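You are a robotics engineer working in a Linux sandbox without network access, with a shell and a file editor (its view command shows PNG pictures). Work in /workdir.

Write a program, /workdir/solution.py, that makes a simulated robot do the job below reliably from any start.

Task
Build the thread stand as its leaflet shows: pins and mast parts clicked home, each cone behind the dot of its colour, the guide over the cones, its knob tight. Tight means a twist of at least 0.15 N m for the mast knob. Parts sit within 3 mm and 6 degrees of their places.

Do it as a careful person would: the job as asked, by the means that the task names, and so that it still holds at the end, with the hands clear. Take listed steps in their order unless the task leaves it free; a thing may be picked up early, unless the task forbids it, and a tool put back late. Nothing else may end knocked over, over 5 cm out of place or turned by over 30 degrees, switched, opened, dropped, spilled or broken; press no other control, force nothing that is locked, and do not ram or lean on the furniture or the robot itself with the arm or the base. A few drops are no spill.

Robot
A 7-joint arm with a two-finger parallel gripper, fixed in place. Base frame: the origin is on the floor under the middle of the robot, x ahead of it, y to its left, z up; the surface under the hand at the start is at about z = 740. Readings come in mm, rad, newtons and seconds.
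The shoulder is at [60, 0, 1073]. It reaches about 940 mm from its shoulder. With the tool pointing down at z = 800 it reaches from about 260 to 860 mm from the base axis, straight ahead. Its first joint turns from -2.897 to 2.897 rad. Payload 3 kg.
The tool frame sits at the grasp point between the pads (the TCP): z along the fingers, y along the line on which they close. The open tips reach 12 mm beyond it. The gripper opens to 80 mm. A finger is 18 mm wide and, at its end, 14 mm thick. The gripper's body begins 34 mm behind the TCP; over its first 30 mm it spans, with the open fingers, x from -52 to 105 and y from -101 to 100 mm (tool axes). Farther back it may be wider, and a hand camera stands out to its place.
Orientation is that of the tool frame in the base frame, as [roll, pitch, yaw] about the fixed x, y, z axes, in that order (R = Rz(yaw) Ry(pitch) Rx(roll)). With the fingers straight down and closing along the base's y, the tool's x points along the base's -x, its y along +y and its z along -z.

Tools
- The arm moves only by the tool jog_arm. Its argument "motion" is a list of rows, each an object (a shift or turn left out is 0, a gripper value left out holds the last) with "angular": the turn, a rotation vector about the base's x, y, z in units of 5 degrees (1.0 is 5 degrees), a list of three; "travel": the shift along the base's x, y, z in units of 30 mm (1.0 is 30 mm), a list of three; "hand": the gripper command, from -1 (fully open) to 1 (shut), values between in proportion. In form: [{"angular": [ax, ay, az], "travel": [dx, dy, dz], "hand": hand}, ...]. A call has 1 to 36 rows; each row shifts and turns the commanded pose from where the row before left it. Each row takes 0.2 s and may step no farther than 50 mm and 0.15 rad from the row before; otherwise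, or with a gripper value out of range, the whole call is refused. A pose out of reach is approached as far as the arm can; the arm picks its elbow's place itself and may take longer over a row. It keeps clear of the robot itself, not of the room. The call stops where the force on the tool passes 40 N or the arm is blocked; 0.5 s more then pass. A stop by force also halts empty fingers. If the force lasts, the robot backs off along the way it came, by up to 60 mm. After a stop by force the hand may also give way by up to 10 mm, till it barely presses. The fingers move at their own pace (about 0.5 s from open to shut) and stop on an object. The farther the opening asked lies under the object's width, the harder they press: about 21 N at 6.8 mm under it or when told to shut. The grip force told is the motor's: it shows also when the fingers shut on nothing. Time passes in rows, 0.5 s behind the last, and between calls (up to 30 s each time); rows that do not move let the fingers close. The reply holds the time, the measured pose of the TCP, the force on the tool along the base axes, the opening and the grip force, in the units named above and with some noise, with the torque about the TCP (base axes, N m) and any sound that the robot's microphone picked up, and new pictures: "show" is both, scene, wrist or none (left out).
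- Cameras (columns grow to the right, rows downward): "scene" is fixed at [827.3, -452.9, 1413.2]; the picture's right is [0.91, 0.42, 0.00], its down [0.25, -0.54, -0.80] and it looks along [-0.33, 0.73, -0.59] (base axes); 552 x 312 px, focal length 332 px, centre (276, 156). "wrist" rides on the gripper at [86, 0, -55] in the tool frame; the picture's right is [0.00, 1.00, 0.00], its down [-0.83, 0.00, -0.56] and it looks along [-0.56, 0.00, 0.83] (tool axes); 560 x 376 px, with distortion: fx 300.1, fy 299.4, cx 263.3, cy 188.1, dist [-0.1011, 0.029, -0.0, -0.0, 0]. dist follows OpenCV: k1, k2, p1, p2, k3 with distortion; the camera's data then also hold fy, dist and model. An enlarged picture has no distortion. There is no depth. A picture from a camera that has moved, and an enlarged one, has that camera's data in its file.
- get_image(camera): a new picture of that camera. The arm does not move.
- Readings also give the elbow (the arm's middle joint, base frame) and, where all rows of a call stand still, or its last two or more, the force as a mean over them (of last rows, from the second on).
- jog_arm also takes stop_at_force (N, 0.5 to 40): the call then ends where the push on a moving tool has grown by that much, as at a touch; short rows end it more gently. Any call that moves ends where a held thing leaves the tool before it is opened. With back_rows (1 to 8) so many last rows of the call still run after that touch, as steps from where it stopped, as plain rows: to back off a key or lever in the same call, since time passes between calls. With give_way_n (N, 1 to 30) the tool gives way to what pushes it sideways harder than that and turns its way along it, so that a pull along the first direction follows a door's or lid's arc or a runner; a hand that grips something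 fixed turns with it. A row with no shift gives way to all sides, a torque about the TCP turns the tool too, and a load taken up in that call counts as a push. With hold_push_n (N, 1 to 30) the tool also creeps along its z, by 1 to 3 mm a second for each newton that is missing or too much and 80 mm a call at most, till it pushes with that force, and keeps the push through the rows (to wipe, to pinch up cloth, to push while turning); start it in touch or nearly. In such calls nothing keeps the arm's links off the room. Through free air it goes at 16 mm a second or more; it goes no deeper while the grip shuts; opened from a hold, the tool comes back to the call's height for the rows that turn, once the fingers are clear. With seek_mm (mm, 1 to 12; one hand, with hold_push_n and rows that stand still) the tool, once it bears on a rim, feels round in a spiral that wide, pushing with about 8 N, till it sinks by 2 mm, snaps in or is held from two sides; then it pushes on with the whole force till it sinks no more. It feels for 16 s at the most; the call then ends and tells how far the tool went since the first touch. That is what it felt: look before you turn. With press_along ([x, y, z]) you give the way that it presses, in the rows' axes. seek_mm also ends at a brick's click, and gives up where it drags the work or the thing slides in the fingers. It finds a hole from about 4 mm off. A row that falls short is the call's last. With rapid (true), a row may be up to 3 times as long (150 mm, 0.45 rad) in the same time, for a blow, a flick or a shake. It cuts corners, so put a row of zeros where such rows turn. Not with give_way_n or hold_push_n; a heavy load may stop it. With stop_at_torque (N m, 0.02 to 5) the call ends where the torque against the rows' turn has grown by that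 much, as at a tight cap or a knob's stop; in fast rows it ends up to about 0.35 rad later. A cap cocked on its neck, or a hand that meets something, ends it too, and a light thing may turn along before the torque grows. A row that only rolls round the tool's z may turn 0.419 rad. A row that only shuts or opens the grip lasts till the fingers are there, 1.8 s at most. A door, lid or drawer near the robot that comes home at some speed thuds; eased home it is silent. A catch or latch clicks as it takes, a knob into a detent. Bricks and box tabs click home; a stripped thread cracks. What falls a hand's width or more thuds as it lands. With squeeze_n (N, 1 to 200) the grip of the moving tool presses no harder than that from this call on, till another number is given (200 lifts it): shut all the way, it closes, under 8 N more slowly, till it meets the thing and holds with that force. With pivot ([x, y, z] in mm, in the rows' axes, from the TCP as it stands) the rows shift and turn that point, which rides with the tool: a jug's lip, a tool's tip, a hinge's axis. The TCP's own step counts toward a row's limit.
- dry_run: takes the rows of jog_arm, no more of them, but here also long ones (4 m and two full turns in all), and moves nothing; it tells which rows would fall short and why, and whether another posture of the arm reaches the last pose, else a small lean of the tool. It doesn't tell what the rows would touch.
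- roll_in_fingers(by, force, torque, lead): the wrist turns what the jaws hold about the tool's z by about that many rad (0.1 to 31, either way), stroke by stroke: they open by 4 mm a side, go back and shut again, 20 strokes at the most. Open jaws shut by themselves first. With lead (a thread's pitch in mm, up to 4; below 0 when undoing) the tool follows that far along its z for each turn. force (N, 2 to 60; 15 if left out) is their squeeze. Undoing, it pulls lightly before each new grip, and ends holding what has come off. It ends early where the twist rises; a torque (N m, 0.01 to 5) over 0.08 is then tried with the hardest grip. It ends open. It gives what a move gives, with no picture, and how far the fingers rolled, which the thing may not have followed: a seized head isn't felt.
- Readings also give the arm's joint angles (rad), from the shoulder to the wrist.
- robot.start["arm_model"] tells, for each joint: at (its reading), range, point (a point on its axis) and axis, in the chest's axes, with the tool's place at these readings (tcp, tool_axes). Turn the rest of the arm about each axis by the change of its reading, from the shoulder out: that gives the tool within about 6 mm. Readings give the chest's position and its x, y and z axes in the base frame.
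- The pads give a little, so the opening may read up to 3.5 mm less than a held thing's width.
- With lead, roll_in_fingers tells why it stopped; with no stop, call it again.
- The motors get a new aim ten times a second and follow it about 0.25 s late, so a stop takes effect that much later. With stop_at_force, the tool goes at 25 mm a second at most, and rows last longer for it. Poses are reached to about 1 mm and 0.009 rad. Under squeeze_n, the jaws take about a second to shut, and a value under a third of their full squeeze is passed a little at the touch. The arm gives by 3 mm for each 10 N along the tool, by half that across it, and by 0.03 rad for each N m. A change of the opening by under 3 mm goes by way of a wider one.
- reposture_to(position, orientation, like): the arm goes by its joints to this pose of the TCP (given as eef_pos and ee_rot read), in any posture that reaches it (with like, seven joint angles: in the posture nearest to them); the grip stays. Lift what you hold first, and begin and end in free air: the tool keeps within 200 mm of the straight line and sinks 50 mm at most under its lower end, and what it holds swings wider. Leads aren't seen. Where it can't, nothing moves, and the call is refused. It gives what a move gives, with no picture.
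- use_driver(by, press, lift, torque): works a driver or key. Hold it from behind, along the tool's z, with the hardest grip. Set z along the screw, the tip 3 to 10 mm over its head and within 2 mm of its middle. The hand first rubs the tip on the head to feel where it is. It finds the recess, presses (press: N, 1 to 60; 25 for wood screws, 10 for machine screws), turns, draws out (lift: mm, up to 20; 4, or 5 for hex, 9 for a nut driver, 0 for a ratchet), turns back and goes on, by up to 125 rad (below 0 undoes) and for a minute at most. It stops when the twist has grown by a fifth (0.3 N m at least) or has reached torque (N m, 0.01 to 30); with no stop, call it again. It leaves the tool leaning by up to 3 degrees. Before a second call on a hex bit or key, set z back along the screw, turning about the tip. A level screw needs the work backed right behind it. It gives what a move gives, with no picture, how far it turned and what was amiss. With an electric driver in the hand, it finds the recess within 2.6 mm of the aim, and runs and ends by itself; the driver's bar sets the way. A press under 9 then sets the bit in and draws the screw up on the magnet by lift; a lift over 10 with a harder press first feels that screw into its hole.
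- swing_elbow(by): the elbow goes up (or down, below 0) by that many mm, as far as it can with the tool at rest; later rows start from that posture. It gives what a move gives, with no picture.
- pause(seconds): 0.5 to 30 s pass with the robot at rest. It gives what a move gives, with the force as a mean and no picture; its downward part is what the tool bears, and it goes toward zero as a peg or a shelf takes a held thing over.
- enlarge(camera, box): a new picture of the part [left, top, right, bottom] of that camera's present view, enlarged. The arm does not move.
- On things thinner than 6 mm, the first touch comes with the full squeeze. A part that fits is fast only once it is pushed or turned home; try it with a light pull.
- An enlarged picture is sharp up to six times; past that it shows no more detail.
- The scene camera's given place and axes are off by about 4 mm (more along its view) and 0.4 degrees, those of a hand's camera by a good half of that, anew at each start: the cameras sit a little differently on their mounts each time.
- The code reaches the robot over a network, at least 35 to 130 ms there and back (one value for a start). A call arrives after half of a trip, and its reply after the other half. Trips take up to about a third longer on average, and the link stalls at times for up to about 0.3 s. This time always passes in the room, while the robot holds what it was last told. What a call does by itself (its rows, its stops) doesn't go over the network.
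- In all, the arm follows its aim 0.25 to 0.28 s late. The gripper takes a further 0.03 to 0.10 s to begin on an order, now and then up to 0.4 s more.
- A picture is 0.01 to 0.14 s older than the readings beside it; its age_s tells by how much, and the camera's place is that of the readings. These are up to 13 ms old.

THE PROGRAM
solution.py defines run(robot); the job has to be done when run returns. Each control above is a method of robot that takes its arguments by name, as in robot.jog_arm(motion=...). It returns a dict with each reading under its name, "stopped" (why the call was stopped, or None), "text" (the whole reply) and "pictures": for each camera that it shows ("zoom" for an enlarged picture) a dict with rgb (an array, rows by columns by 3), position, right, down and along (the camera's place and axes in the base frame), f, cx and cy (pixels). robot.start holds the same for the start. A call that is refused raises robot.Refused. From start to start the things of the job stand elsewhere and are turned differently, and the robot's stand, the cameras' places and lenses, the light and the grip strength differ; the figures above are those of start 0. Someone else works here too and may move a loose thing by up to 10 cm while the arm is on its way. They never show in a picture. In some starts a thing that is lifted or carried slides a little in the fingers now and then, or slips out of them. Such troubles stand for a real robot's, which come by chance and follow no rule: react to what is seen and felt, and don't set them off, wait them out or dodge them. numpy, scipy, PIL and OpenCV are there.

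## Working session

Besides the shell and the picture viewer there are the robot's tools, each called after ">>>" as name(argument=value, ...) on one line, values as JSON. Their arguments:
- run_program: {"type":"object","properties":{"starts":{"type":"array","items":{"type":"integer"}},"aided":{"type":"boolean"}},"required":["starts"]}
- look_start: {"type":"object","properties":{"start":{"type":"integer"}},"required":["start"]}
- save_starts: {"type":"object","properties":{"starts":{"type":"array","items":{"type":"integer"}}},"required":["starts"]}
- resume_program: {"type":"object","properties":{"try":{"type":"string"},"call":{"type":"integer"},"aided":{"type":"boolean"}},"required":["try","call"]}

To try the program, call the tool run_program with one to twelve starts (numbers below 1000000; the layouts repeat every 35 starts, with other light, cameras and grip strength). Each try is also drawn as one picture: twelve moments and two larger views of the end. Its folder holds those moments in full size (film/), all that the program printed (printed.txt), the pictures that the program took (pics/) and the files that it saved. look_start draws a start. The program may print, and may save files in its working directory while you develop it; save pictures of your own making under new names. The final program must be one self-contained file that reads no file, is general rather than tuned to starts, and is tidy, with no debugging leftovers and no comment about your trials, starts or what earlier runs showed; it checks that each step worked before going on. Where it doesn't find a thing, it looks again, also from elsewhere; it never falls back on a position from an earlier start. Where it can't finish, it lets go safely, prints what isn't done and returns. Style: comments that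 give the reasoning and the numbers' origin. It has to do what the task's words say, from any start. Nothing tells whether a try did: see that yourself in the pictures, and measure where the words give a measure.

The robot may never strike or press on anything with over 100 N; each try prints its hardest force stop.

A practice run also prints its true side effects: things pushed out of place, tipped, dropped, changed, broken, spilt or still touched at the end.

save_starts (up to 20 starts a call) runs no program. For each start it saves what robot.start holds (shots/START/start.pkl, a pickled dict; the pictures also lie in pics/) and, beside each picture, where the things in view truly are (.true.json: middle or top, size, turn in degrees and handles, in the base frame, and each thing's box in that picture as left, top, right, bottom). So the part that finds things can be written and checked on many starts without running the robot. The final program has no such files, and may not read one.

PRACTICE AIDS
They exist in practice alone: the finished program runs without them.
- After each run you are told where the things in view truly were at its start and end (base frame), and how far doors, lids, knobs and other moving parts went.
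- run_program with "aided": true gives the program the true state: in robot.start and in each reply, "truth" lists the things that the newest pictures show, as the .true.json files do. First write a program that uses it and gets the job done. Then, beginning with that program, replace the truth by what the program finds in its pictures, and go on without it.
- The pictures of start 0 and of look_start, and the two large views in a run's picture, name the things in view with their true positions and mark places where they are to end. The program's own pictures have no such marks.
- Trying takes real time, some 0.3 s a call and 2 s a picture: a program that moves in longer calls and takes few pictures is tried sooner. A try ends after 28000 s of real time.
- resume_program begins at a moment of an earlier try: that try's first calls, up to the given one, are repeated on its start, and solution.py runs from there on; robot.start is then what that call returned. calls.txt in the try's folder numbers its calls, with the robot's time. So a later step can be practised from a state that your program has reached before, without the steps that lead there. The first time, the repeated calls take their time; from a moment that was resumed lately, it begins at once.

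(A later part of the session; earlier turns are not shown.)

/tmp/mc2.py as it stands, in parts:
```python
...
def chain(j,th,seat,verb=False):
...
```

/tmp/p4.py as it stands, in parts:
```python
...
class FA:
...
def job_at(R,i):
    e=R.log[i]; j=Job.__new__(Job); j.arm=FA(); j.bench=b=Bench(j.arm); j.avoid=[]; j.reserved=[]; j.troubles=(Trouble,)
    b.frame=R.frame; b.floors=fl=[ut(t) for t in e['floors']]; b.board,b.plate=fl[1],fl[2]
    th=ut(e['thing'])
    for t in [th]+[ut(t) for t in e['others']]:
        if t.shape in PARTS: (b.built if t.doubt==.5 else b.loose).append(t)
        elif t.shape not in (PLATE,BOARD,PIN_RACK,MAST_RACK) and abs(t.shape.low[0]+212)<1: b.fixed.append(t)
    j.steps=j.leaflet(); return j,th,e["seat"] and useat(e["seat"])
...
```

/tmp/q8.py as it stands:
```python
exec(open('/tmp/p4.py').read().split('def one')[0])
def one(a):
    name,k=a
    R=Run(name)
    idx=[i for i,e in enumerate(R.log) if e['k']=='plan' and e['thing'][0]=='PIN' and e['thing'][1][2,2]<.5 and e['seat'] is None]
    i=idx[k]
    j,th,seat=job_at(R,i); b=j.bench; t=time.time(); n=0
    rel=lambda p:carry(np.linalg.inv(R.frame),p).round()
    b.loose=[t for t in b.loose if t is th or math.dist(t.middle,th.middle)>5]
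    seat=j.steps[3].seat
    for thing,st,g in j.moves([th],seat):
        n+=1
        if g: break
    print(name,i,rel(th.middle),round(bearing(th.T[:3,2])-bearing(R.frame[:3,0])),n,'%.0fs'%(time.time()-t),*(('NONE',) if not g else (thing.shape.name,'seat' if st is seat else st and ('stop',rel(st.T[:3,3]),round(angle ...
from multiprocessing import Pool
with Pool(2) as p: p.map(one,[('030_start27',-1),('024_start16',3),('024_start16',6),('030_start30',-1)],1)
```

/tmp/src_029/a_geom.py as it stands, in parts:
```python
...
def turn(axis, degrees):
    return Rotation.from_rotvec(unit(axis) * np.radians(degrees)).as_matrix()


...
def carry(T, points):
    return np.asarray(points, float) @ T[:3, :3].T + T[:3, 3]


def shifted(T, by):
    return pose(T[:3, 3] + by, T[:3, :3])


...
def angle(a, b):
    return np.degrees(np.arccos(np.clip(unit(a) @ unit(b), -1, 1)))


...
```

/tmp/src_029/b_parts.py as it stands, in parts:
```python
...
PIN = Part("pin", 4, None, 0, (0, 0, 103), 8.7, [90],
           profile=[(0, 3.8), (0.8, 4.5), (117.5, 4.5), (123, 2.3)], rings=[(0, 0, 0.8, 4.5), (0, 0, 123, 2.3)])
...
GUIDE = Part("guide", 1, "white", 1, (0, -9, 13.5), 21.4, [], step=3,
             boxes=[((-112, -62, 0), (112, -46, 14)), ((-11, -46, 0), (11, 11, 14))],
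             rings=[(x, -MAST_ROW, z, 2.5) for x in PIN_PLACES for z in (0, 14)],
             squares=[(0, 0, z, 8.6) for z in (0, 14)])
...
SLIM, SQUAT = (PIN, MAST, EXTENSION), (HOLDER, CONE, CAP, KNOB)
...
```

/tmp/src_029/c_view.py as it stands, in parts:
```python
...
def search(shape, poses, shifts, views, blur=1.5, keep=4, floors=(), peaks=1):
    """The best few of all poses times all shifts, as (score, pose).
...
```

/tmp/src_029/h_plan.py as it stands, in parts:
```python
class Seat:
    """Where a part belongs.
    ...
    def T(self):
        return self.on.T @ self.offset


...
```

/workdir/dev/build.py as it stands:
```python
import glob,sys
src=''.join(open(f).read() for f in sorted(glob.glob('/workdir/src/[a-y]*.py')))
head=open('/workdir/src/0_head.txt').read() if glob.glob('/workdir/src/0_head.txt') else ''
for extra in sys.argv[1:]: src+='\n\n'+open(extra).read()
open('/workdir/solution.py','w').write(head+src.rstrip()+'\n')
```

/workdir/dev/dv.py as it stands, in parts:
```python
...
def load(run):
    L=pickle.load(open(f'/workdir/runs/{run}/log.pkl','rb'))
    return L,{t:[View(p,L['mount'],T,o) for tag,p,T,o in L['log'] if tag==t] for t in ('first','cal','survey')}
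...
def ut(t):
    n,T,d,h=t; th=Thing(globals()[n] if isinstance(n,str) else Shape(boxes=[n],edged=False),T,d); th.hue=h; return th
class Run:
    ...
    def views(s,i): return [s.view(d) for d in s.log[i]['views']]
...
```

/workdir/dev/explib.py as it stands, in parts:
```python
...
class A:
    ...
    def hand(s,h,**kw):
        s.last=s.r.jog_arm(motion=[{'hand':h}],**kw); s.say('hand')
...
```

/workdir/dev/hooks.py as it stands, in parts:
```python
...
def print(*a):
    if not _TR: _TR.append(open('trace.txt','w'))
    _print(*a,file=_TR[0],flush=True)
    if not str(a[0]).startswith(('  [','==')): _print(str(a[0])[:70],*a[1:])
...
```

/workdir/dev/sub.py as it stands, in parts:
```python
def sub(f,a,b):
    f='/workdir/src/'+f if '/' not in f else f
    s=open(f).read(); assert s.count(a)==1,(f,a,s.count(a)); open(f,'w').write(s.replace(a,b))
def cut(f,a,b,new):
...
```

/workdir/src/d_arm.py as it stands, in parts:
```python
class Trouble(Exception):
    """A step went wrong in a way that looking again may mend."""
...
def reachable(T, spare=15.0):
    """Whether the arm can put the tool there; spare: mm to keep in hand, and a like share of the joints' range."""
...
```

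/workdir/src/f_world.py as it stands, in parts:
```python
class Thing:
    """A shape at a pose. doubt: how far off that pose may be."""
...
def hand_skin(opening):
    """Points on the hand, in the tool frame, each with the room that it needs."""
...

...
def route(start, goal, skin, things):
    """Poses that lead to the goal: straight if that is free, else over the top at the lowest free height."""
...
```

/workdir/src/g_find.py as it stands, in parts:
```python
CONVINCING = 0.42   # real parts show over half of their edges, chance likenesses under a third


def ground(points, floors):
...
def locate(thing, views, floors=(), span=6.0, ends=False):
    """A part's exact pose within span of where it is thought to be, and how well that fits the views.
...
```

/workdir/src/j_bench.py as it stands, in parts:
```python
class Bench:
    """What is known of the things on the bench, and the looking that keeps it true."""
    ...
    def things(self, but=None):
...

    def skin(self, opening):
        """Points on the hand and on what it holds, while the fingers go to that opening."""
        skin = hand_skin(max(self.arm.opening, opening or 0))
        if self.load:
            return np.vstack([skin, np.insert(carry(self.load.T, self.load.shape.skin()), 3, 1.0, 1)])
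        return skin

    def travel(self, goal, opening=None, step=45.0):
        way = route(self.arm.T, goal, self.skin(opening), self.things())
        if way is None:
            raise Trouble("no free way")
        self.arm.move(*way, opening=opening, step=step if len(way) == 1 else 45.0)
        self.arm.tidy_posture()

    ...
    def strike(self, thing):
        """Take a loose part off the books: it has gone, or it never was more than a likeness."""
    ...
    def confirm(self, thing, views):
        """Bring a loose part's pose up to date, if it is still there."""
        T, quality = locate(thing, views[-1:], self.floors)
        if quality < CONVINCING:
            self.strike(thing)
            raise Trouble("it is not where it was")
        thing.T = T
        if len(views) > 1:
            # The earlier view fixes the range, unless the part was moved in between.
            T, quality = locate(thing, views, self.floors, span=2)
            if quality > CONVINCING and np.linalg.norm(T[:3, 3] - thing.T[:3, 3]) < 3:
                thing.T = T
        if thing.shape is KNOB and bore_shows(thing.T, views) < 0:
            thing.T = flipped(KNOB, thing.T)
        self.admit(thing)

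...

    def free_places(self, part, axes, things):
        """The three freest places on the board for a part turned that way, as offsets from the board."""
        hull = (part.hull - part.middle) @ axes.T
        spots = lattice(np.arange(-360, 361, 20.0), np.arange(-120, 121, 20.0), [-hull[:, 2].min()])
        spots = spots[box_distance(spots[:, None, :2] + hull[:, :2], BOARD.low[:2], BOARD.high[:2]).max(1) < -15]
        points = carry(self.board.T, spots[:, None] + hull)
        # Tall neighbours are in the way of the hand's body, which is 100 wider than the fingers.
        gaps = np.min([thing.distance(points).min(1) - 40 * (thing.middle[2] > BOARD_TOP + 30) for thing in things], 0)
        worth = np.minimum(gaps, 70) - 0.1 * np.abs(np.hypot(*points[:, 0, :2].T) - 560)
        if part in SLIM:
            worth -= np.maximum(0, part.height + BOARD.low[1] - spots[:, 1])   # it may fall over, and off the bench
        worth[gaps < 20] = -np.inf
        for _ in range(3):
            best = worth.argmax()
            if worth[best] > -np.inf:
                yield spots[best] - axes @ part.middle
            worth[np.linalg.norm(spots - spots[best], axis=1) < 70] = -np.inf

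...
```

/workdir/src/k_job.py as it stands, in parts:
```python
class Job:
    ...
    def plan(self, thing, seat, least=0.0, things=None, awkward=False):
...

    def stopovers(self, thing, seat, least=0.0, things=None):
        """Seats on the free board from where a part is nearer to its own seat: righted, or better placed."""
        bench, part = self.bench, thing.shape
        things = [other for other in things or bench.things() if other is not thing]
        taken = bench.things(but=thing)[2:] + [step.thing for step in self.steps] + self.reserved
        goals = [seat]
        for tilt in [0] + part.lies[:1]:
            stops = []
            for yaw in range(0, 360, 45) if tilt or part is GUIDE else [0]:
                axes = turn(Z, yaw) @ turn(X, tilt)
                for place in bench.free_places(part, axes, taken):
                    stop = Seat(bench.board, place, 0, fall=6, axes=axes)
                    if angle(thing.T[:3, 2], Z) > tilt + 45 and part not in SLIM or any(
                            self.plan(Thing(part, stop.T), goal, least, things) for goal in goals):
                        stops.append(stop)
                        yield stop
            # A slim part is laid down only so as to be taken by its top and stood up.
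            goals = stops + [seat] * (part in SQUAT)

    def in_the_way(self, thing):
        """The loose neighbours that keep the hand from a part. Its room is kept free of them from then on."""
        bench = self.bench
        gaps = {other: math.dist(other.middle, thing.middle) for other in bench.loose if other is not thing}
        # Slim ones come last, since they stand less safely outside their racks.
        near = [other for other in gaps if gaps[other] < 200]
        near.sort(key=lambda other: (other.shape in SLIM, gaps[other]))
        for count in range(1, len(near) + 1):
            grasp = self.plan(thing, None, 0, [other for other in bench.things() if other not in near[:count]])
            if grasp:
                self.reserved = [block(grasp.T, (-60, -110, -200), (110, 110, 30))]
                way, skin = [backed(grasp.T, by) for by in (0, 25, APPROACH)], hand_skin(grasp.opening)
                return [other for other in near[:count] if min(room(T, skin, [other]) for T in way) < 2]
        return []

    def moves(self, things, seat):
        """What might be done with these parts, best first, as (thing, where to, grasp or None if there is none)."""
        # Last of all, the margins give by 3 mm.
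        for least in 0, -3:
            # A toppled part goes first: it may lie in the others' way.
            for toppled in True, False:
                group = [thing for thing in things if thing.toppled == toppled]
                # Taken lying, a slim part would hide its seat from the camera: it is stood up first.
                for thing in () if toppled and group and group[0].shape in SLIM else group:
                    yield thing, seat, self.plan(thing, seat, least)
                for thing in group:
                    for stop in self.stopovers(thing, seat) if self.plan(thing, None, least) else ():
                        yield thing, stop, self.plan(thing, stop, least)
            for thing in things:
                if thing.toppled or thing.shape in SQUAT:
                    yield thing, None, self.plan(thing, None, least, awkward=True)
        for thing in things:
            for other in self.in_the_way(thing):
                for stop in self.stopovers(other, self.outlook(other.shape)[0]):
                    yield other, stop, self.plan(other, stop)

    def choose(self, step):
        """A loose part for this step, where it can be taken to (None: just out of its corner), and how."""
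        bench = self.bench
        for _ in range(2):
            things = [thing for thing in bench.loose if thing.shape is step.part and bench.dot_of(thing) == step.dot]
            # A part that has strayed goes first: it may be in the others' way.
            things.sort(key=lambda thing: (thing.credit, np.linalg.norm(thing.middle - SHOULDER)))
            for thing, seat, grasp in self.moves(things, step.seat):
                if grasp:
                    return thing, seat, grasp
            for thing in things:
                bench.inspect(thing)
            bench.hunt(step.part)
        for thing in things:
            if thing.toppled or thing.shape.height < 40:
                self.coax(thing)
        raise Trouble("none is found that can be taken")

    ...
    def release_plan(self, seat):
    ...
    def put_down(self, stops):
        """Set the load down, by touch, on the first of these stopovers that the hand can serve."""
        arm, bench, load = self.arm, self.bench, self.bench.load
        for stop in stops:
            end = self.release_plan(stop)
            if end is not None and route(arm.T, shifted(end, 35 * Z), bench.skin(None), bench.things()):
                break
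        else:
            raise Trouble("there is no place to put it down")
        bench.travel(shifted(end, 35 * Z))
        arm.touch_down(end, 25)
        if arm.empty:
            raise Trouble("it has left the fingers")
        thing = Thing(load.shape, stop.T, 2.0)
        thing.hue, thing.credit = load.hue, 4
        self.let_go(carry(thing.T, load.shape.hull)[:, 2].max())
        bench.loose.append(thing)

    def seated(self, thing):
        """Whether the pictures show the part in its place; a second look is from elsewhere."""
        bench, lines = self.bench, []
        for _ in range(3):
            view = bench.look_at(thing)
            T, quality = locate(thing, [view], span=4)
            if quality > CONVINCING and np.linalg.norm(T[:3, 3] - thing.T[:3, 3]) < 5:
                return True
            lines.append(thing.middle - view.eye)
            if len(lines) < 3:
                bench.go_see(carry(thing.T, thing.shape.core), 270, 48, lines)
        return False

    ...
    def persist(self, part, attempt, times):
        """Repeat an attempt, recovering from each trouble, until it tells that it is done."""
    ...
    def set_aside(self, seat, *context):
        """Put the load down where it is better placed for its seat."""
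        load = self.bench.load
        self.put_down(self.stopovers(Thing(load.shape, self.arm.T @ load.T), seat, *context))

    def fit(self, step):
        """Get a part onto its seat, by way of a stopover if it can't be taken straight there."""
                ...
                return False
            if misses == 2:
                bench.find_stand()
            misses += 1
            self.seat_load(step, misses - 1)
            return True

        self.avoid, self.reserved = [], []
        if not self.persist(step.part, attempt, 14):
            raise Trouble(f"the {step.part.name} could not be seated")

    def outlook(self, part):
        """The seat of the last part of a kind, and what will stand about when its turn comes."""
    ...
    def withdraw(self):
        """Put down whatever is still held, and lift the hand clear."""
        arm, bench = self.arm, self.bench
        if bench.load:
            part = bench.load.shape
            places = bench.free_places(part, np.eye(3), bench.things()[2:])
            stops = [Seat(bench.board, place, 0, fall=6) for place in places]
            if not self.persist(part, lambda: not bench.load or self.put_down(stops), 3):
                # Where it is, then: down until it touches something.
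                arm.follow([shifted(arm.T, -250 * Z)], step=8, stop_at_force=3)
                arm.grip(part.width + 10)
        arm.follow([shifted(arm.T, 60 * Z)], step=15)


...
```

```bash
cd /workdir; t(){ echo "#### $1"; sed '/CRASH/,$d' runs/031_start$1/trace.txt | grep -v " plan \| target " | sed 's/the commanded pose.*one//' | cut -c1-130 | sed -n "/$2/,\$p" | head -$3; }; t 21 "discover 23" 4; t 21 "== 3" 22; t 25 "== 3" 30; t 30 "discover 26" 10; t 29 "discover 66" 9; t 29 "discover 121" 16;  t 33 "discover 92" 5
```

```text
#### 21
  [114 166s] discover 23 pin True 1/1 [(172, -22, -16, 89)] [77, 77, 38, 36] 372s
  [117 199s] locate 24 PIN 1 q0.74 [202.1  31.  -15.2] d [-0.6 -0.6  1.2] tilt 87.1 TRUE [ 0.1 -1.7 -3.1] 90 -75.0 y-166
  [120 204s] locate 25 PIN 1 q0.41 [201.9  31.4 -16.7] d [ 0.1  0.3 -1.5] tilt 89.4 TRUE [-0.4 -0.2  0.9] 90 -75.0 y-164
pin: it is not where it was
#### 21
== 3 pin None cpu 273 ['222', '174']
  [227 365s] locate 57 PIN 1 q0.59 [199.9  32.8 -15.7] d [-0.5  2.6 -0.1] tilt 90.0 TRUE [ 0.1 -2.9  0.5] 90 -75.0 y-165
  [230 373s] locate 59 PIN 1 q0.65 [202.3  30.2 -16. ] d [-0.  -3.5 -0.3] tilt 87.1 TRUE [ 0.5 -1.  -2.3] 90 -75.0 y-166
  [230 373s] locate 60 PIN 2 q0.53 [202.2  30.8 -15.1] d [0.3 0.5 0.9] tilt 90.0 TRUE [-0.2  0.1 -0. ] 90 -75.0 y-165
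  [241 389s] press 2 {'rows': 6}  foot [174.8 -15.   -5. ] F [-0.8  0.2  3.7] 
pin: the fingers missed it
  [250 403s] locate 64 PIN 1 q0.57 [199.6  32.1 -16.6] d [-0.9  2.7 -1.5] tilt 86.5 TRUE [ 0.1 -1.7 -3.3] 90 -78.0 y-167
  [253 411s] locate 66 PIN 1 q0.60 [202.8  30.6 -15.7] d [ 1.1 -3.3  0.9] tilt 90.0 TRUE [-0.5  0.2 -0.4] 90 -78.0 y-168
  [253 411s] locate 67 PIN 2 q0.45 [202.5  30.7 -15.7] d [-0.1  0.3  0. ] tilt 90.0 TRUE [-0.5 -0.  -0.4] 90 -78.0 y-168
pin: it can't be taken where it is
  [259 433s] locate 78 MAST 1 q0.79 [243.1   7.2 -17.1] d [-0.6 -0.6 -0. ] tilt 0.0
  [262 436s] locate 80 MAST 1 q0.76 [243.    7.9 -17.1] d [ 0.5  0.5 -0. ] tilt 0.0
  [262 436s] locate 81 MAST 2 q0.78 [243.    7.5 -17.1] d [-0.3 -0.2 -0. ] tilt 0.0
  [270 445s] held 83 q86/87 foot [ -2.2  -0.7 104.2] d [-1.1 -0.3 -0. ] turn 0.6 w16.5
  [273 449s] ! jog_arm stopped in row 6: the force on the tool changed by as much as was asked; the commanded pose now lies on the
  [278 469s] locate 98 PIN 1 q0.66 [202.7  31.1 -15.7] d [ 0.4  0.1 -0. ] tilt 90.0 TRUE [-0.9 -0.4 -0.4] 90 -78.0 y-168
  [281 476s] locate 100 PIN 1 q0.75 [202.4  30.7 -15.7] d [-0.5 -0.   0. ] tilt 90.0 TRUE [-0.4 -0.3 -0.4] 90 -78.0 y-168
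  [281 476s] locate 101 PIN 2 q0.72 [202.7  31.1 -15.7] d [ 0.4  0.1 -0. ] tilt 90.0 TRUE [-0.8 -0.4 -0.4] 90 -78.0 y-168
  [286 484s] press 2 {'rows': 6}  foot [174.9 -13.6  -4.3] F [-0.4  0.9  3. ] 
  [290 488s] held 103 q67/73 foot [51.5 -0.3 15.1] d [ 0.  -0.3 -0.6] turn 0.1 w7.5 TRUE [-0.4 -0.2  1. ] 90 -78.0 y-168
  [292 493s] SHORT row 1 [1.14, 0.34, 0.11, 2.47, -0.3, 0.39, -0.83]
  [294 496s] ! jog_arm stopped in row 5: the force on the tool changed by as much as was asked; the commanded pose now lies on the
#### 25
== 3 pin None cpu 164 ['222', '191']
  [201 302s] locate 54 PIN 1 q0.83 [197.4  20.8 -20. ] d [ 0.2  0.7 -1.1] tilt 90.0 TRUE [-0.2 -0.8  0.6] 90 -76.0 y-167
  [204 311s] locate 56 PIN 1 q0.56 [196.3  17.3 -20. ] d [-3.3 -1.7 -0. ] tilt 90.0 TRUE [3.  1.1 0.6] 90 -76.0 y-166
  [204 311s] locate 57 PIN 2 q0.74 [197.5  20.1 -18.9] d [2.8 1.1 1.1] tilt 89.9 TRUE [ 0.2 -0.1 -0.6] 90 -76.0 y-166
  [207 319s] locate 59 PIN 1 q0.97 [198.5  21.3 -19.2] d [4.4 1.3 0.8] tilt 91.1 TRUE [-1.2 -0.8  1. ] 90 -76.0 y-167
  [207 319s] locate 60 PIN 2 q0.76 [197.4  21.  -20. ] d [-1.   0.5 -0.8] tilt 90.0 TRUE [-0.4 -0.7  0.6] 90 -76.0 y-166
  [210 328s] locate 62 PIN 1 q0.55 [198.   20.2 -20. ] d [-0.1 -0.9 -0. ] tilt 90.0 TRUE [-0.3  0.2  0.6] 90 -76.0 y-166
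  [210 328s] locate 63 PIN 2 q0.69 [197.8  20.8 -19.1] d [0.3 0.5 0.9] tilt 89.8 TRUE [-0.6 -0.4 -0.4] 90 -76.0 y-166
  [219 343s] press 2 {'rows': 6}  foot [170.7 -24.9  -7.6] F [ 0.1 -0.8  2.7] 
pin: the fingers missed it
  [234 362s] discover 65 pin True 1/1 [(162, -30, -19, 90)] [66, 61, 59, 55] 282s
  [237 394s] locate 66 PIN 1 q0.90 [196.4  22.  -21.7] d [ 0.5  0.2 -2. ] tilt 88.8 TRUE [-0.7 -0.3  0. ] 90 -79.0 y-169
  [240 399s] locate 67 PIN 1 q0.64 [196.1  21.7 -20. ] d [-0.4  0.   1.7] tilt 90.0 TRUE [-0.3 -0.4 -0.4] 90 -79.0 y-169
  [240 399s] locate 68 PIN 2 q0.75 [196.4  21.6 -19.1] d [ 0.1 -0.3  0.9] tilt 90.2 TRUE [-0.4 -0.1 -1.1] 90 -79.0 y-169
  [240 399s] locate 69 PIN 2 q0.65 [196.4  21.5 -19.1] d [-0.  -0.1 -0. ] tilt 90.2 TRUE [-0.4 -0.1 -1. ] 90 -79.0 y-169
  [243 406s] locate 72 PIN 1 q0.88 [196.   21.8 -20. ] d [-0.1  0.5 -0.9] tilt 90.0 TRUE [-0.3 -0.5 -0.3] 90 -79.0 y-169
  [246 415s] locate 74 PIN 1 q0.59 [196.7  21.3 -19.9] d [ 0.2 -0.9  0.1] tilt 91.1 TRUE [-0.5  0.6  0.8] 90 -79.0 y-169
  [246 415s] locate 75 PIN 2 q0.64 [196.   21.7 -20. ] d [-0.2  0.8 -0. ] tilt 90.0 TRUE [-0.3 -0.5 -0.4] 90 -79.0 y-169
  [249 420s] locate 77 PIN 1 q0.69 [196.7  21.1 -20. ] d [-0. -1. -0.] tilt 90.0 TRUE [-0.3  0.7 -0.4] 90 -79.0 y-169
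  [249 420s] locate 78 PIN 2 q0.77 [196.4  21.6 -19. ] d [0.2 0.6 1. ] tilt 89.8 TRUE [-0.5  0.1 -1.7] 90 -79.0 y-169
  [252 426s] locate 80 PIN 1 q0.53 [196.2  21.3 -20. ] d [-0.4 -0.1 -1. ] tilt 90.0 TRUE [-0.2  0.3 -0.4] 90 -79.0 y-169
  [252 426s] locate 81 PIN 2 q0.60 [196.   21.6 -20. ] d [0.1 0.4 0. ] tilt 90.0 TRUE [-0.1 -0.5 -0.4] 90 -79.0 y-169
  [257 437s] press 2 {'rows': 6}  foot [173.4  -9.8  -9. ] F [-0.3  0.   3.1] 
pin: the fingers missed it
  [266 451s] locate 85 PIN 1 q0.73 [198.3  19.9 -20. ] d [ 0.4 -2.9 -0. ] tilt 90.0 TRUE [-0.2 -0.4 -0.4] 90 -81.0 y-171
  [269 458s] locate 87 PIN 1 q0.38 [197.3  20.4 -20. ] d [-0.3  1.1  0. ] tilt 90.0 TRUE [ 0.  -1.1 -0.4] 90 -81.0 y-171
pin: it is not where it was
  [281 474s] discover 88 pin True 0/1 [] [69, 61, 61, 60] 235s
  [292 515s] SHORT row 1 [0.58, 0.46, 0.49, 1.59, -0.44, 0.92, -2.43]
  [306 530s] discover 89 pin True 1/1 [(590, 210, 28, 5)] [72, 71, 71, 65] 409s
#### 30
  [120 172s] discover 26 pin True 1/1 [(115, 48, 7, 87)] [67, 61, 61, 47] 282s
  [124 206s] locate 27 PIN 1 q0.70 [54.3 52.1 -4.9] d [ 3.1 -0.3 -8.9] tilt 79.4 TRUE [-2.3 -1.1  2.4] 90 -179.0 y-94
  [127 211s] locate 28 PIN 1 q0.37 [53.4 53.   8.6] d [ 0.9  1.  13.5] tilt 90.0 TRUE [-4.1 -1.   0.2] 90 -179.0 y-93
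pin: it is not where it was
  [139 226s] discover 29 pin True 1/1 [(78, 50, 19, 101)] [59, 58, 58, 51] 225s
  [142 258s] locate 30 PIN 1 q0.77 [32.6 49.3 50.4] d [  0.7 -14.7  19.1] tilt 116.0 TRUE [ -4.6 -27.8 -14.6] 90 -179.0 y-89
  [145 264s] locate 31 PIN 1 q0.37 [29.1 46.4  8.6] d [ -3.    3.5 -41.8] tilt 90.0 TRUE [ -2.5 -25.1   0.2] 90 -179.0 y-89
pin: it is not where it was
  [157 279s] discover 32 pin True 0/1 [] [51, 50, 49, 40] 315s
  [162 314s] SHORT row 1 [0.52, 0.41, 0.52, 1.71, -0.26, 0.8, -3.05]
#### 29
  [246 382s] discover 66 pin True 1/1 [(366, 142, -28, 90)] [60, 60, 59, 28] 149s
  [249 414s] locate 67 PIN 1 q0.45 [316.  110.1 -21.7] d [ 1.9 -0.9  6.3] tilt 90.0 TRUE [-1.6  1.  -5.5] 90 76.0 y-13
  [252 419s] locate 68 PIN 1 q0.78 [313.5 109.8 -20.2] d [-2.   1.5  1.5] tilt 90.0 TRUE [ 0.5  0.2 -7. ] 90 76.0 y-14
  [252 419s] locate 69 PIN 2 q0.59 [311.8 112.6 -27.7] d [ 0.8  3.1 -7.5] tilt 90.0 TRUE [-0.3 -2.9  0.5] 90 76.0 y-14
  [252 419s] locate 70 PIN 2 q0.62 [418.9 176.7 -28.1] d [121.9 -27.   -7.9] tilt 89.6 TRUE [-2.1 -2.4  0.5] 90 76.0 y166
  [255 428s] locate 82 PIN 1 q0.80 [418.  176.5 -27.7] d [-0.9  0.5  0.4] tilt 90.0 TRUE [-1.2 -2.9  0.5] 90 76.0 y166
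  [258 434s] locate 84 PIN 1 q0.35 [424.1 176.8 -27.7] d [ 4.6 -4.1 -0. ] tilt 90.0 TRUE [-6.   0.2  0.5] 90 76.0 y165
pin: it is not where it was
  [270 450s] discover 85 pin True 1/1 [(367, 142, -28, 90)] [61, 61, 61, 51] 141s
#### 29
  [345 603s] discover 121 pin True 1/1 [(173, 23, -18, 90)] [75, 72, 70, 69] 213s
  [348 635s] locate 122 PIN 1 q0.44 [209.4 -32.2 -22.2] d [-2.  -4.4 -4.6] tilt 85.2 TRUE [-1.9 -5.4 -1.1] 90 169.0 y78
  [351 640s] locate 123 PIN 1 q0.67 [212.9 -32.8 -12.3] d [ 2.1 -2.8  9.9] tilt 94.2 TRUE [-1.3 -3.1 -1.4] 90 169.0 y80
  [351 640s] locate 124 PIN 2 q0.54 [211.  -32.6 -19.3] d [-1.2  1.5 -7. ] tilt 89.7 TRUE [-1.1 -4.6  0.7] 90 169.0 y79
  [351 640s] locate 125 PIN 2 q0.44 [211.  -32.5 -19.4] d [-1.1  1.5 -7.1] tilt 89.7 TRUE [-1.1 -4.6  0.9] 90 169.0 y79
  [354 648s] locate 132 PIN 1 q0.70 [210.8 -30.8 -14.6] d [1.  1.4 4.9] tilt 92.9 TRUE [-1.6 -6.  -0.5] 90 169.0 y80
  [357 654s] locate 133 PIN 1 q0.43 [212.1 -36.1 -22.3] d [-2.8 -4.7 -7.7] tilt 88.2 TRUE [ 0.  -1.2  2.2] 90 169.0 y79
  [357 654s] locate 134 PIN 2 q0.53 [212.4 -35.9 -21.4] d [ 0.4 -0.1  0.9] tilt 88.6 TRUE [-0.1 -1.1  1.8] 90 169.0 y79
  [357 654s] locate 135 PIN 2 q0.47 [143.1  66.9 -18.7] d [ 23.4 121.8   2.7] tilt 91.3 TRUE [-0.3 -2.2  1.9] 90 169.0 y-101
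  [360 662s] locate 143 MAST 1 q0.81 [238.1  10.2 -20.2] d [-0.2  0.2 -0. ] tilt 0.0
  [363 669s] locate 145 MAST 1 q0.80 [238.4   9.3 -20.2] d [-0.4 -0.9 -0. ] tilt 0.0
  [363 669s] locate 146 MAST 2 q0.75 [238.5  10.6 -20.2] d [ 0.9  0.8 -0. ] tilt 0.0
  [377 685s] held 148 q86/87 foot [ -0.7  -0.7 104.3] d [-0.4 -0.1  0.1] turn 0.3 w16.2
  [380 688s] ! jog_arm stopped in row 6: the force on the tool changed by as much as was asked; the commanded pose now lies on the
  [385 714s] locate 168 PIN 1 q0.69 [144.   65.7 -18.8] d [-0.3 -1.5 -0.2] tilt 90.0 TRUE [-0.3 -0.6  0.7] 90 169.0 y-101
  [388 723s] locate 170 PIN 1 q0.50 [143.   66.4 -18.8] d [-0.2  1.2  0. ] tilt 90.0 TRUE [-0.  -1.8  0.7] 90 169.0 y-101
#### 33
  [299 496s] discover 92 pin True 1/1 [(297, 86, -4, 93)] [72, 63, 63, 52] 161s
  [302 528s] locate 93 PIN 1 q0.86 [234.  101.5 -20.4] d [  4.8   7.4 -19.2] tilt 72.1 TRUE [ 3.2 -2.5  0.4] 90 38.0 y-60
  [305 533s] locate 94 PIN 1 q0.07 [227.8 104.7  -0.5] d [-2.1  6.6 19.9] tilt 90.0 TRUE [ 3.8 -6.6 -0.6] 90 38.0 y-60
pin: it is not where it was
  [317 549s] discover 95 pin True 1/1 [(294, 86, 0, 91)] [79, 71, 63, 62] 158s
```

```bash
cd /workdir; cat runs/02[4-9]_start*/trace.txt | grep " held " | grep -v NONE | python3 -c "
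import sys,re
o=[]
for l in sys.stdin:
    m=re.search(r' d \[(.*?)\] turn (\S+) w(\S+)',l)
    d=[float(x) for x in m.group(1).split()]
    if d[2]>4 and float(m.group(3))>3: o.append((round(d[2]),round(float(m.group(3)))))
print(sorted(o))"; sed '/CRASH/,$d' runs/031_start27/trace.txt | grep -v " plan " | tail -22 | cut -c1-150 | head -14
```

```text
  [107 192s] locate 20 PIN 1 q0.59 [-92.3  -3.7  26.7] d [-0.5 -6.8  0.2] tilt 112.5 TRUE [ 0.8  0.  -0. ] 112 65.0 y102
  [107 192s] locate 21 PIN 2 q0.60 [-92.4  -3.   25.2] d [ 0.7  0.2 -1.5] tilt 112.4 TRUE [ 0.2 -0.2  1.4] 112 65.0 y102
  [107 192s] locate 22 PIN 2 q0.61 [-92.9  -3.1  25. ] d [-0.1  0.5 -0.2] tilt 112.5 TRUE [ 0.3 -0.6  1.7] 112 65.0 y102
  [110 224s] locate 36 PIN 1 q0.56 [-92.5  -3.7  27.4] d [-0.6 -0.5  2.4] tilt 112.9 TRUE [ 0.9  0.  -0.3] 112 65.0 y102
  [113 230s] locate 38 PIN 1 q0.57 [-89.   -3.1  22.3] d [ 0.6 -3.5 -5.1] tilt 110.2 TRUE [-0.4  2.3  2.1] 112 65.0 y101
  [113 230s] locate 39 PIN 2 q0.53 [-90.6  -3.1  23.5] d [-0.   1.6  1.2] tilt 111.2 TRUE [-0.3  1.1  1.9] 112 65.0 y101
  [116 234s] locate 41 PIN 1 q0.68 [-92.2  -3.1  24.7] d [-0.   1.6  1.2] tilt 111.3 TRUE [ 0.1 -0.4  0.8] 112 65.0 y102
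  [116 234s] locate 42 PIN 2 q0.60 [-92.5  -2.8  25.7] d [0.3 0.3 1. ] tilt 112.3 TRUE [ 0.  -0.3  0.8] 112 65.0 y102
  [119 239s] locate 44 PIN 1 q0.59 [-91.6  -4.1  20. ] d [-1.4 -1.  -5.7] tilt 111.3 TRUE [1.  0.2 5.6] 112 65.0 y101
  [119 239s] locate 45 PIN 2 q0.55 [-92.5  -3.   26. ] d [1.1 1.  6. ] tilt 112.4 TRUE [-0.  -0.3  0.7] 112 65.0 y102
  [135 257s] press 2 {'rows': 6}  foot [-114.4   -7.1   21.8] F [-0.2 -1.4  3.3] 
  [139 260s] held 47 q33/69 foot [23.9  0.3  3.8] d [ 4.2  0.6 -8.1] turn 0.3 w7.4 TRUE [-1.8 -0.9  2.5] 111 62.0 y102
pin: there is no place to put it down
pin: there is no place to put it downTraceback (most recent call last):
  File "<string>", line 6, in <module>
    d=[float(x) for x in m.group(1).split()]
                         ^^^^^^^
AttributeError: 'NoneType' object has no attribute 'group'
```

```bash
cd /workdir; export OMP_NUM_THREADS=1; grep -E "^  \[(230|281) .* plan " runs/031_start21/trace.txt | cut -c1-110; grep -E "^  \[(210|252) .* plan " runs/031_start25/trace.txt | cut -c1-110; sed '/CRASH/,$d' runs/031_start29/trace.txt | grep -B7 -m1 "no place" | cut -c1-140 | grep -v plan;  sed '/CRASH/,$d' runs/031_start21/trace.txt | grep -A14 "294 496s. !" | cut -c1-130
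cat > /tmp/q9.py <<'E'
exec(open('/tmp/p4.py').read().split('def one')[0])
def one(name):
    R=Run(name)
    h=[i for i,e in enumerate(R.log) if e['k']=='held'][-1]
    j,th,seat=job_at(R,h+1 if R.log[h+1]['k']=='plan' else h+2)
    e=R.log[h]; j.arm.T=e['tool']; j.arm.opening=8; b=j.bench
    b.loose=[t for t in b.loose if t is not th]
    b.load=Thing(PIN,e['T']); out=[name,e['T'][:3,3],e['T'][:3,2],reachable(j.arm.T,3)]
    for stop in j.stopovers(Thing(PIN,j.arm.T@b.load.T),j.steps[3].seat):
        end=j.release_plan(stop)
        out.append((round(angle(stop.T[:3,2],Z)),end is not None and bool(route(j.arm.T,shifted(end,35*Z),b.skin(None),b.things())),end is not None))
        if len(out)>13: break
    print(*out)
from multiprocessing import Pool
with Pool(2) as p: p.map(one,['031_start27','031_start29'],1)
E
timeout 100 python3 /tmp/q9.py
```

```text
  [230 373s] plan 61 pin 0.0 AWK None roll -39 tilt 12 side -2 pitch -80 open 36 9.2s
  [281 476s] plan 102 pin 0.0  BOARD roll 167 tilt 8 side -7 pitch 85 open 23 2.1s
  [210 328s] plan 64 pin 0.0 AWK None roll -45 tilt 9 side 7 pitch -80 open 36 10.6s
  [252 426s] plan 82 pin 0.0 AWK None roll -47 tilt 12 side -3 pitch -80 open 36 8.5s
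pin: there is no place to put it down
  [294 496s] ! jog_arm stopped in row 5: the force on the tool changed by as much as was asked; the commanded pose now lies on the
  [296 499s] plan 104 pin 0  None roll 62 tilt 20 side -0 pitch 70 open 23 2.5s
  [296 499s] plan 105 pin 0.0  PLATE roll 37 tilt 0 side -0 pitch 0 open 23 1.4s
  [296 499s] plan 106 pin 0  BOARD NONE 6.4s
  [296 499s] plan 107 pin 0.0  PLATE roll 55 tilt 0 side -0 pitch 0 open 23 1.2s
  [296 499s] plan 108 pin 0  BOARD NONE 4.8s
  [296 499s] plan 109 pin 0.0  PLATE roll 68 tilt 0 side -0 pitch 0 open 23 1.2s
  [296 499s] plan 110 pin 0  BOARD roll 60 tilt 40 side -0 pitch 50 open 23 6.2s
  [299 508s] locate 111 PIN 1 q0.87 [-197.  -168.4  -14.4] d [-3.8 -1.1  1.4] tilt 91.4 TRUE [ 0.1 -1.1 -0.4] 90 -135.0 y135
  [299 508s] plan 112 pin 0.0  BOARD NONE 3.9s
  [299 508s] plan 113 pin -3  BOARD NONE 4.2s
pin: it can't be taken where it is
  [302 513s] plan 114 pin 0  None roll 62 tilt 13 side 6 pitch 80 open 23 1.6s
  [302 513s] plan 115 pin 0.0  PLATE roll 37 tilt 0 side -0 pitch 0 open 23 1.3s
  [302 513s] plan 116 pin 0  BOARD NONE 4.2s
031_start29 [49.3   0.26 25.28] [-0.98 -0.   -0.17] True (0, False, False) (0, False, False) (0, False, False) (90, False, False) (90, True, True) (90, True, True) (90, True, True) (90, True, True) (90, True, True) (90, False, False)
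031_start27 [23.9   0.26  3.85] [-1.    0.   -0.09] True (0, False, False) (0, False, False) (0, False, False) (90, False, False) (90, False, False) (90, False, False) (90, False, False) (90, False, False) (90, False, False) (90, False, False)
```

```bash
cd /workdir; cat > /tmp/e3.py <<'E'
exec(open('/workdir/dev/sub.py').read())
cut('j_bench.py','''    def skin(self, opening):''','''        if way is None:
            raise Trouble("no free way")''','''    def skin(self, opening, slides=(0,)):
        """Points on the hand, while the fingers go to that opening, and on what it holds, slid down by so many mm."""
        skin = [hand_skin(max(self.arm.opening, opening or 0))]
        for slide in slides if self.load else ():
            skin.append(np.insert(carry(self.load.T, self.load.shape.skin()) - slide * self.arm.T[2, :3], 3, 1.0, 1))
        return np.vstack(skin)

    def way_to(self, goal, opening=None):
        """A route to the goal, if possible with room for a load that slides down to the fingertips meanwhile."""
        for slides in (0, 22), (0,):
            way = route(self.arm.T, goal, self.skin(opening, slides), self.things())
            if way or not self.load:
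                break
        return way

    def travel(self, goal, opening=None, step=45.0):
        way = self.way_to(goal, opening)
''')
sub('k_job.py','''route(arm.T, shifted(end, 35 * Z), bench.skin(None), bench.things())''','''bench.way_to(shifted(end, 35 * Z))''')
sub('j_bench.py','''        T, quality = locate(thing, views[-1:], self.floors)
        if quality < CONVINCING:
            self.strike(thing)
            raise Trouble("it is not where it was")
        thing.T = T
        if len(views) > 1:
''','''        T, quality = locate(thing, views[-1:], self.floors)
        lying = thing.toppled and thing.shape in SLIM
        if lying and len(views) > 1 and quality > FAINT:
            # One view of a lying rod leaves its range and slope open, and glare may spoil it: both count.
            T, quality = max((locate(Thing(thing.shape, guess), views, self.floors, span=4) for guess in (thing.T, T)),
                             key=lambda fit: fit[1])
        if quality < (FAINT if lying and len(views) == 1 else CONVINCING):
            self.strike(thing)
            raise Trouble("it is not where it was")
        if len(views) > 1 or not lying:
            thing.T = T
        if len(views) > 1 and not lying:
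''')
sub('g_find.py','''chance likenesses under a third
''','''chance likenesses under a third
FAINT = 0.25        # below this, a view speaks against a part whatever the others show
''')
cut('k_job.py','''    def stopovers(self''','''    def in_the_way''','''    def places(self, part, tilt, taken):
        """Seats on the board, clear of what is taken, for a part that is tilted that much."""
        for yaw in range(0, 360, 45) if tilt or part is GUIDE else [0]:
            axes = turn(Z, yaw) @ turn(X, tilt)
            for place in self.bench.free_places(part, axes, taken, 6 if part in SLIM and not tilt else 3):
                yield Seat(self.bench.board, place, 0, fall=12 if tilt else 6, axes=axes)

    def stopovers(self, thing, seat, least=0.0, things=None):
        """Seats on the free board from where a part is nearer to its own seat: righted, or better placed."""
        bench, part = self.bench, thing.shape
        things = [other for other in things or bench.things() if other is not thing]
        taken = bench.things(but=thing)[2:] + [step.thing for step in self.steps] + self.reserved
        goals = [seat]
        for tilt in [0] + part.lies[:1]:
            stops = []
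            for stop in self.places(part, tilt, taken):
                if angle(thing.T[:3, 2], Z) > tilt + 45 and part not in SLIM or any(
                        self.plan(Thing(part, stop.T), goal, least, things) for goal in goals):
                    stops.append(stop)
                    yield stop
            # A slim part is laid down only so as to be taken by its top and stood up.
            goals = stops + [seat] * (part in SQUAT)

    def anywhere(self, part):
        """Seats for a part that just has to leave the hand."""
        for tilt in [0] + part.lies[:1]:
            yield from self.places(part, tilt, self.bench.things()[2:])

''')
sub('j_bench.py','''    def free_places(self, part, axes, things):
        """The three freest places''','''    def free_places(self, part, axes, things, count):
        """The freest places''')
sub('j_bench.py','''        for _ in range(3):
            best = worth''','''        for _ in range(count):
            best = worth''')
sub('k_job.py','''        self.put_down(self.stopovers(Thing(load.shape, self.arm.T @ load.T), seat, *context))
''','''        stops = self.stopovers(Thing(load.shape, self.arm.T @ load.T), seat, *context)
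        self.put_down(itertools.chain(stops, self.anywhere(load.shape)))
''')
sub('k_job.py','''            places = bench.free_places(part, np.eye(3), bench.things()[2:])
            stops = [Seat(bench.board, place, 0, fall=6) for place in places]
            if not self.persist(part, lambda: not bench.load or self.put_down(stops), 3):
''','''            if not self.persist(part, lambda: not bench.load or self.put_down(self.anywhere(part)), 3):
''')
sub('k_job.py','''    def moves(self, things, seat):''','''    def clearings(self, thing):
        """Moves that take a part's neighbours out of the hand's way."""
        for other in self.in_the_way(thing):
            for stop in self.stopovers(other, self.outlook(other.shape)[0]):
                yield other, stop, self.plan(other, stop)

    def moves(self, things, seat):''')
cut('k_job.py','''            for thing in things:
                if thing.toppled or thing.shape in SQUAT:''','''    def choose(''','''            for thing in things:
                if thing.toppled and thing.shape in SLIM and not least:
                    yield from self.clearings(thing)    # canted fingers tend to ride over a lying rod
                if thing.toppled or thing.shape in SQUAT:
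                    yield thing, None, self.plan(thing, None, least, awkward=True)
        for thing in things:
            yield from self.clearings(thing)

''')
sub('k_job.py','attempt, 14)','attempt, 18)')
E
cp -r src /tmp/src_031; python3 /tmp/e3.py; export OMP_NUM_THREADS=1
cat > /tmp/q10.py <<'E'
exec(open('/tmp/p4.py').read().split('def one')[0])
def one(name):
    R=Run(name); L=R.log
    for i,e in enumerate(L):
        if e['k']=='discover' and e['toppled'] and e['found'] and e['found'][0][1][2,2]<.7 and i+2<len(L) and L[i+2]['k']=='locate':
            b=Bench(FA()); b.frame=R.frame; b.floors=[ut(t) for t in e['floors']]; th=ut(e['found'][0]); b.loose=[th]
            V=[R.views(i+1)[0],R.views(i+2)[0]]; t=L[i+1].get('true') or L[i+2].get('true'); o=[]
            try:
                for k in (1,2): b.confirm(th,V[:k])
                th.T=locate(th,V,b.floors,span=2,ends=True)[0]
                o=['ok']
            except Trouble: o=['STRUCK',k]
            old=next((x for x in L[i+4:i:-1] if x['k']=='locate'))
            print(name,i,*o,t and (t['centre']-th.middle).round(1),'tilt %.0f'%angle(th.T[:3,2],Z),t and t['tilt'],'old',t and (t['centre']-carry(old['T'],th.shape.middle)).round(1),'%.2f'%old['q'],flush=True)
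from multiprocessing import Pool
with Pool(2) as p: p.map(one,[os.path.basename(x) for x in sorted(glob.glob('/workdir/runs/03[01]_*'))],1)
E
timeout 250 python3 /tmp/q10.py
```

```text
030_start23 31 ok [-0.8  0.7  0.2] tilt 96 96 old [-0.8  0.7  0.1] 0.90
030_start20 42 ok [-0.9  1.4  0.2] tilt 90 90 old [-0.9  1.4  0.2] 0.72
030_start30 50 ok [-0.9  0.6  0.4] tilt 90 90 old [-0.7  0.6  0.6] 0.72
030_start27 45 ok [0.1 0.6 0.4] tilt 90 90 old [0.1 0.6 0.4] 0.77
030_start34 61 ok [0.1 1.2 0.4] tilt 111 111 old [0.2 1.2 0.4] 0.91
030_start27 137 ok [0.3 0.5 0.2] tilt 90 90 old [0.3 0.5 0.2] 0.77
031_start21 23 ok [-0.5 -0.2  0.7] tilt 90 90 old [-0.7 -2.7 -4.7] 0.78
031_start22 23 ok [ 0.3  0.7 -0.1] tilt 98 98 old [ 0.3  0.7 -0.1] 0.96
031_start21 26 ok [-0.3 -0.3  0.4] tilt 90 90 old [-0.4 -0.3  0.4] 0.58
031_start22 65 ok [-0.4  0.1  1. ] tilt 90 90 old [-0.4  0.1  1. ] 0.62
031_start25 23 ok [-0.1 -0.  -0.2] tilt 91 90 old [-0.  -0.2  0.2] 0.51
031_start22 99 ok [ 0.8  0.1 -1.2] tilt 90 90 old [ 0.8  0.1 -1.2] 0.67
031_start25 65 ok [-0.3 -0.1 -1. ] tilt 90 90 old [-0.4 -0.1 -1. ] 0.65
031_start27 18 ok [ 0.2 -0.5  1.6] tilt 112 112 old [ 0.3 -0.6  1.7] 0.61
031_start30 26 ok [-1.6  0.2  0.8] tilt 91 90 old [ -4.6 -27.8 -14.6] 0.77
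031_start29 23 ok [-0.6 -0.3  0.9] tilt 89 90 old [-0.6 -0.2  0.8] 0.36
031_start30 29 STRUCK 2 [ -4.7 -37.5 -10.4] tilt 101 90 old [ -2.5 -25.1   0.2] 0.37
031_start29 66 ok [-2.1 -2.4  0.5] tilt 90 90 old [-2.1 -2.4  0.5] 0.62
031_start33 23 ok [0.  1.5 0.2] tilt 98 98 old [0.1 1.6 0.2] 0.89
031_start29 85 ok [-0.2 -0.3  0.7] tilt 90 90 old [-0.1 -1.  -4.6] 0.53
031_start33 92 ok [ 1.   0.7 -0.2] tilt 90 90 old [ 2.1 -1.3 -1.1] 1.02
031_start29 121 ok [-0.5 -2.1  1. ] tilt 91 90 old [-1.1 -4.6  0.9] 0.44
031_start33 95 ok [0.7 0.7 0.3] tilt 90 90 old [0.8 0.7 0.3] 0.73
```

```bash
cd /workdir; export OMP_NUM_THREADS=1; python3 dev/build.py; awk 'length>120{print FILENAME": "FNR}' solution.py; python3 -m pyflakes solution.py 2>&1 | head; grep -n "free_places\|\.skin(" solution.py; timeout 200 python3 /tmp/q8.py; timeout 100 python3 /tmp/q9.py
cat > /tmp/q11.py <<'E'
exec(open('/tmp/p4.py').read().split('def one')[0])
R=Run('029_start34'); L=R.log
for i,e in enumerate(L):
    if e['k']=='held' and L[i-1]['k']=='plan' and L[i+1]['k']=='held' and e['T'] is not None:
        j,th,seat=job_at(R,i-1); b=j.bench; b.loose=[t for t in b.loose if t is not th]
        j.arm.T=e['tool']; j.arm.opening=th.shape.width; b.load=Thing(th.shape,e['T']); goal=L[i+1]['tool']
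        t=time.time(); w=b.way_to(goal); t=time.time()-t; w0=route(j.arm.T,goal,b.skin(None),b.things()); w1=route(j.arm.T,goal,b.skin(None,(0,22)),b.things())
        print(th.shape.name,round(j.arm.T[2,3]),[round(T[2,3]) for T in w0],w1 and [round(T[2,3]) for T in w1],'%.1fs'%t)
E
python3 /tmp/q11.py
```

```text
python3.13: No module named pyflakes
243:            self.hull = np.vstack([self.hull, self.skin(20)])   # its flank may lie on a rack or an edge
1480:            skin.append(np.insert(carry(self.load.T, self.load.shape.skin()) - slide * self.arm.T[2, :3], 3, 1.0, 1))
1486:            way = route(self.arm.T, goal, self.skin(opening, slides), self.things())
1512:        obstacles, skin = self.things() + self.bounds() + [cover], self.skin(opening)
1646:    def free_places(self, part, axes, things, count):
1737:            for place in self.bench.free_places(part, axes, taken, 6 if part in SLIM and not tilt else 3):
030_start27 192 [277.  15.   3.] -40 1 3s mast extension ('stop', array([-158.,  -87.,  -22.]), 0) (0, 5, 0) False tilt 5
024_start16 73 [295.  75.  -8.] 174 1 3s mast extension ('stop', array([183., -79., -31.]), 0) (0, 5, 0) False tilt 5
024_start16 80 [313.  82.  -6.] 174 1 4s mast extension ('stop', array([183., -79., -31.]), 0) (0, 5, 0) False tilt 5
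030_start30 131 [ 316. -133.  -15.] 0 3 7s pin ('stop', array([-140.,  -87.,  -19.]), 0) (0, -65, -15) True tilt 25
031_start29 [49.3   0.26 25.28] [-0.98 -0.   -0.17] True (0, False, False) (0, False, False) (0, False, False) (0, False, False) (0, False, False) (0, False, False) (90, False, False) (90, True, True) (90, True, True) (90, True, True)
031_start27 [23.9   0.26  3.85] [-1.    0.   -0.09] True (0, False, False) (0, False, False) (0, False, False) (0, False, False) (0, False, False) (0, False, False) (90, False, False) (90, False, False) (90, True, True) (90, False, False)
pin 892 [906] [931, 931, 906] 0.0s
pin 891 [905] [930, 930, 905] 0.0s
pin 892 [904] [929, 929, 904] 0.0s
pin 892 [932, 932, 907] [932, 932, 907] 0.0s
cone holder 810 [931, 931, 931] [956, 956, 931] 0.1s
cone holder 808 [929, 929, 929] [954, 954, 929] 0.1s
cone holder 808 [930, 930, 930] [955, 955, 930] 0.1s
cone holder 802 [930, 930, 930] [955, 955, 930] 0.1s
cone 836 [955, 955, 955] [980, 980, 955] 0.1s
cone 837 [956, 956, 956] [981, 981, 956] 0.1s
cone 836 [956, 956, 956] [981, 981, 956] 0.1s
cone 836 [955, 955, 955] [980, 980, 955] 0.1s
cap 800 [922] [947, 947, 922] 0.1s
cap 794 [922] [947, 947, 922] 0.1s
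cap 800 [921] [946, 946, 921] 0.1s
cap 806 [925, 925, 925] [950, 950, 925] 0.1s
black mast 896 [982, 982, 907] [982, 982, 907] 0.1s
mast extension 877 [1004] [1030, 1030, 1004] 0.1s
guide 803 [1027, 1027, 1027] [1052, 1052, 1027] 0.1s
knob 804 [1028, 1028, 1028] [1053, 1053, 1028] 0.1s
```

```bash
cd /workdir; rm -rf /tmp/src_032; cp -r src /tmp/src_032; cp solution.py /tmp/solution_032.py; grep -c "DEV\|_LOG" solution.py; ls runs | grep -E "start(7[1-9]|80)$"
```

```text
0
```

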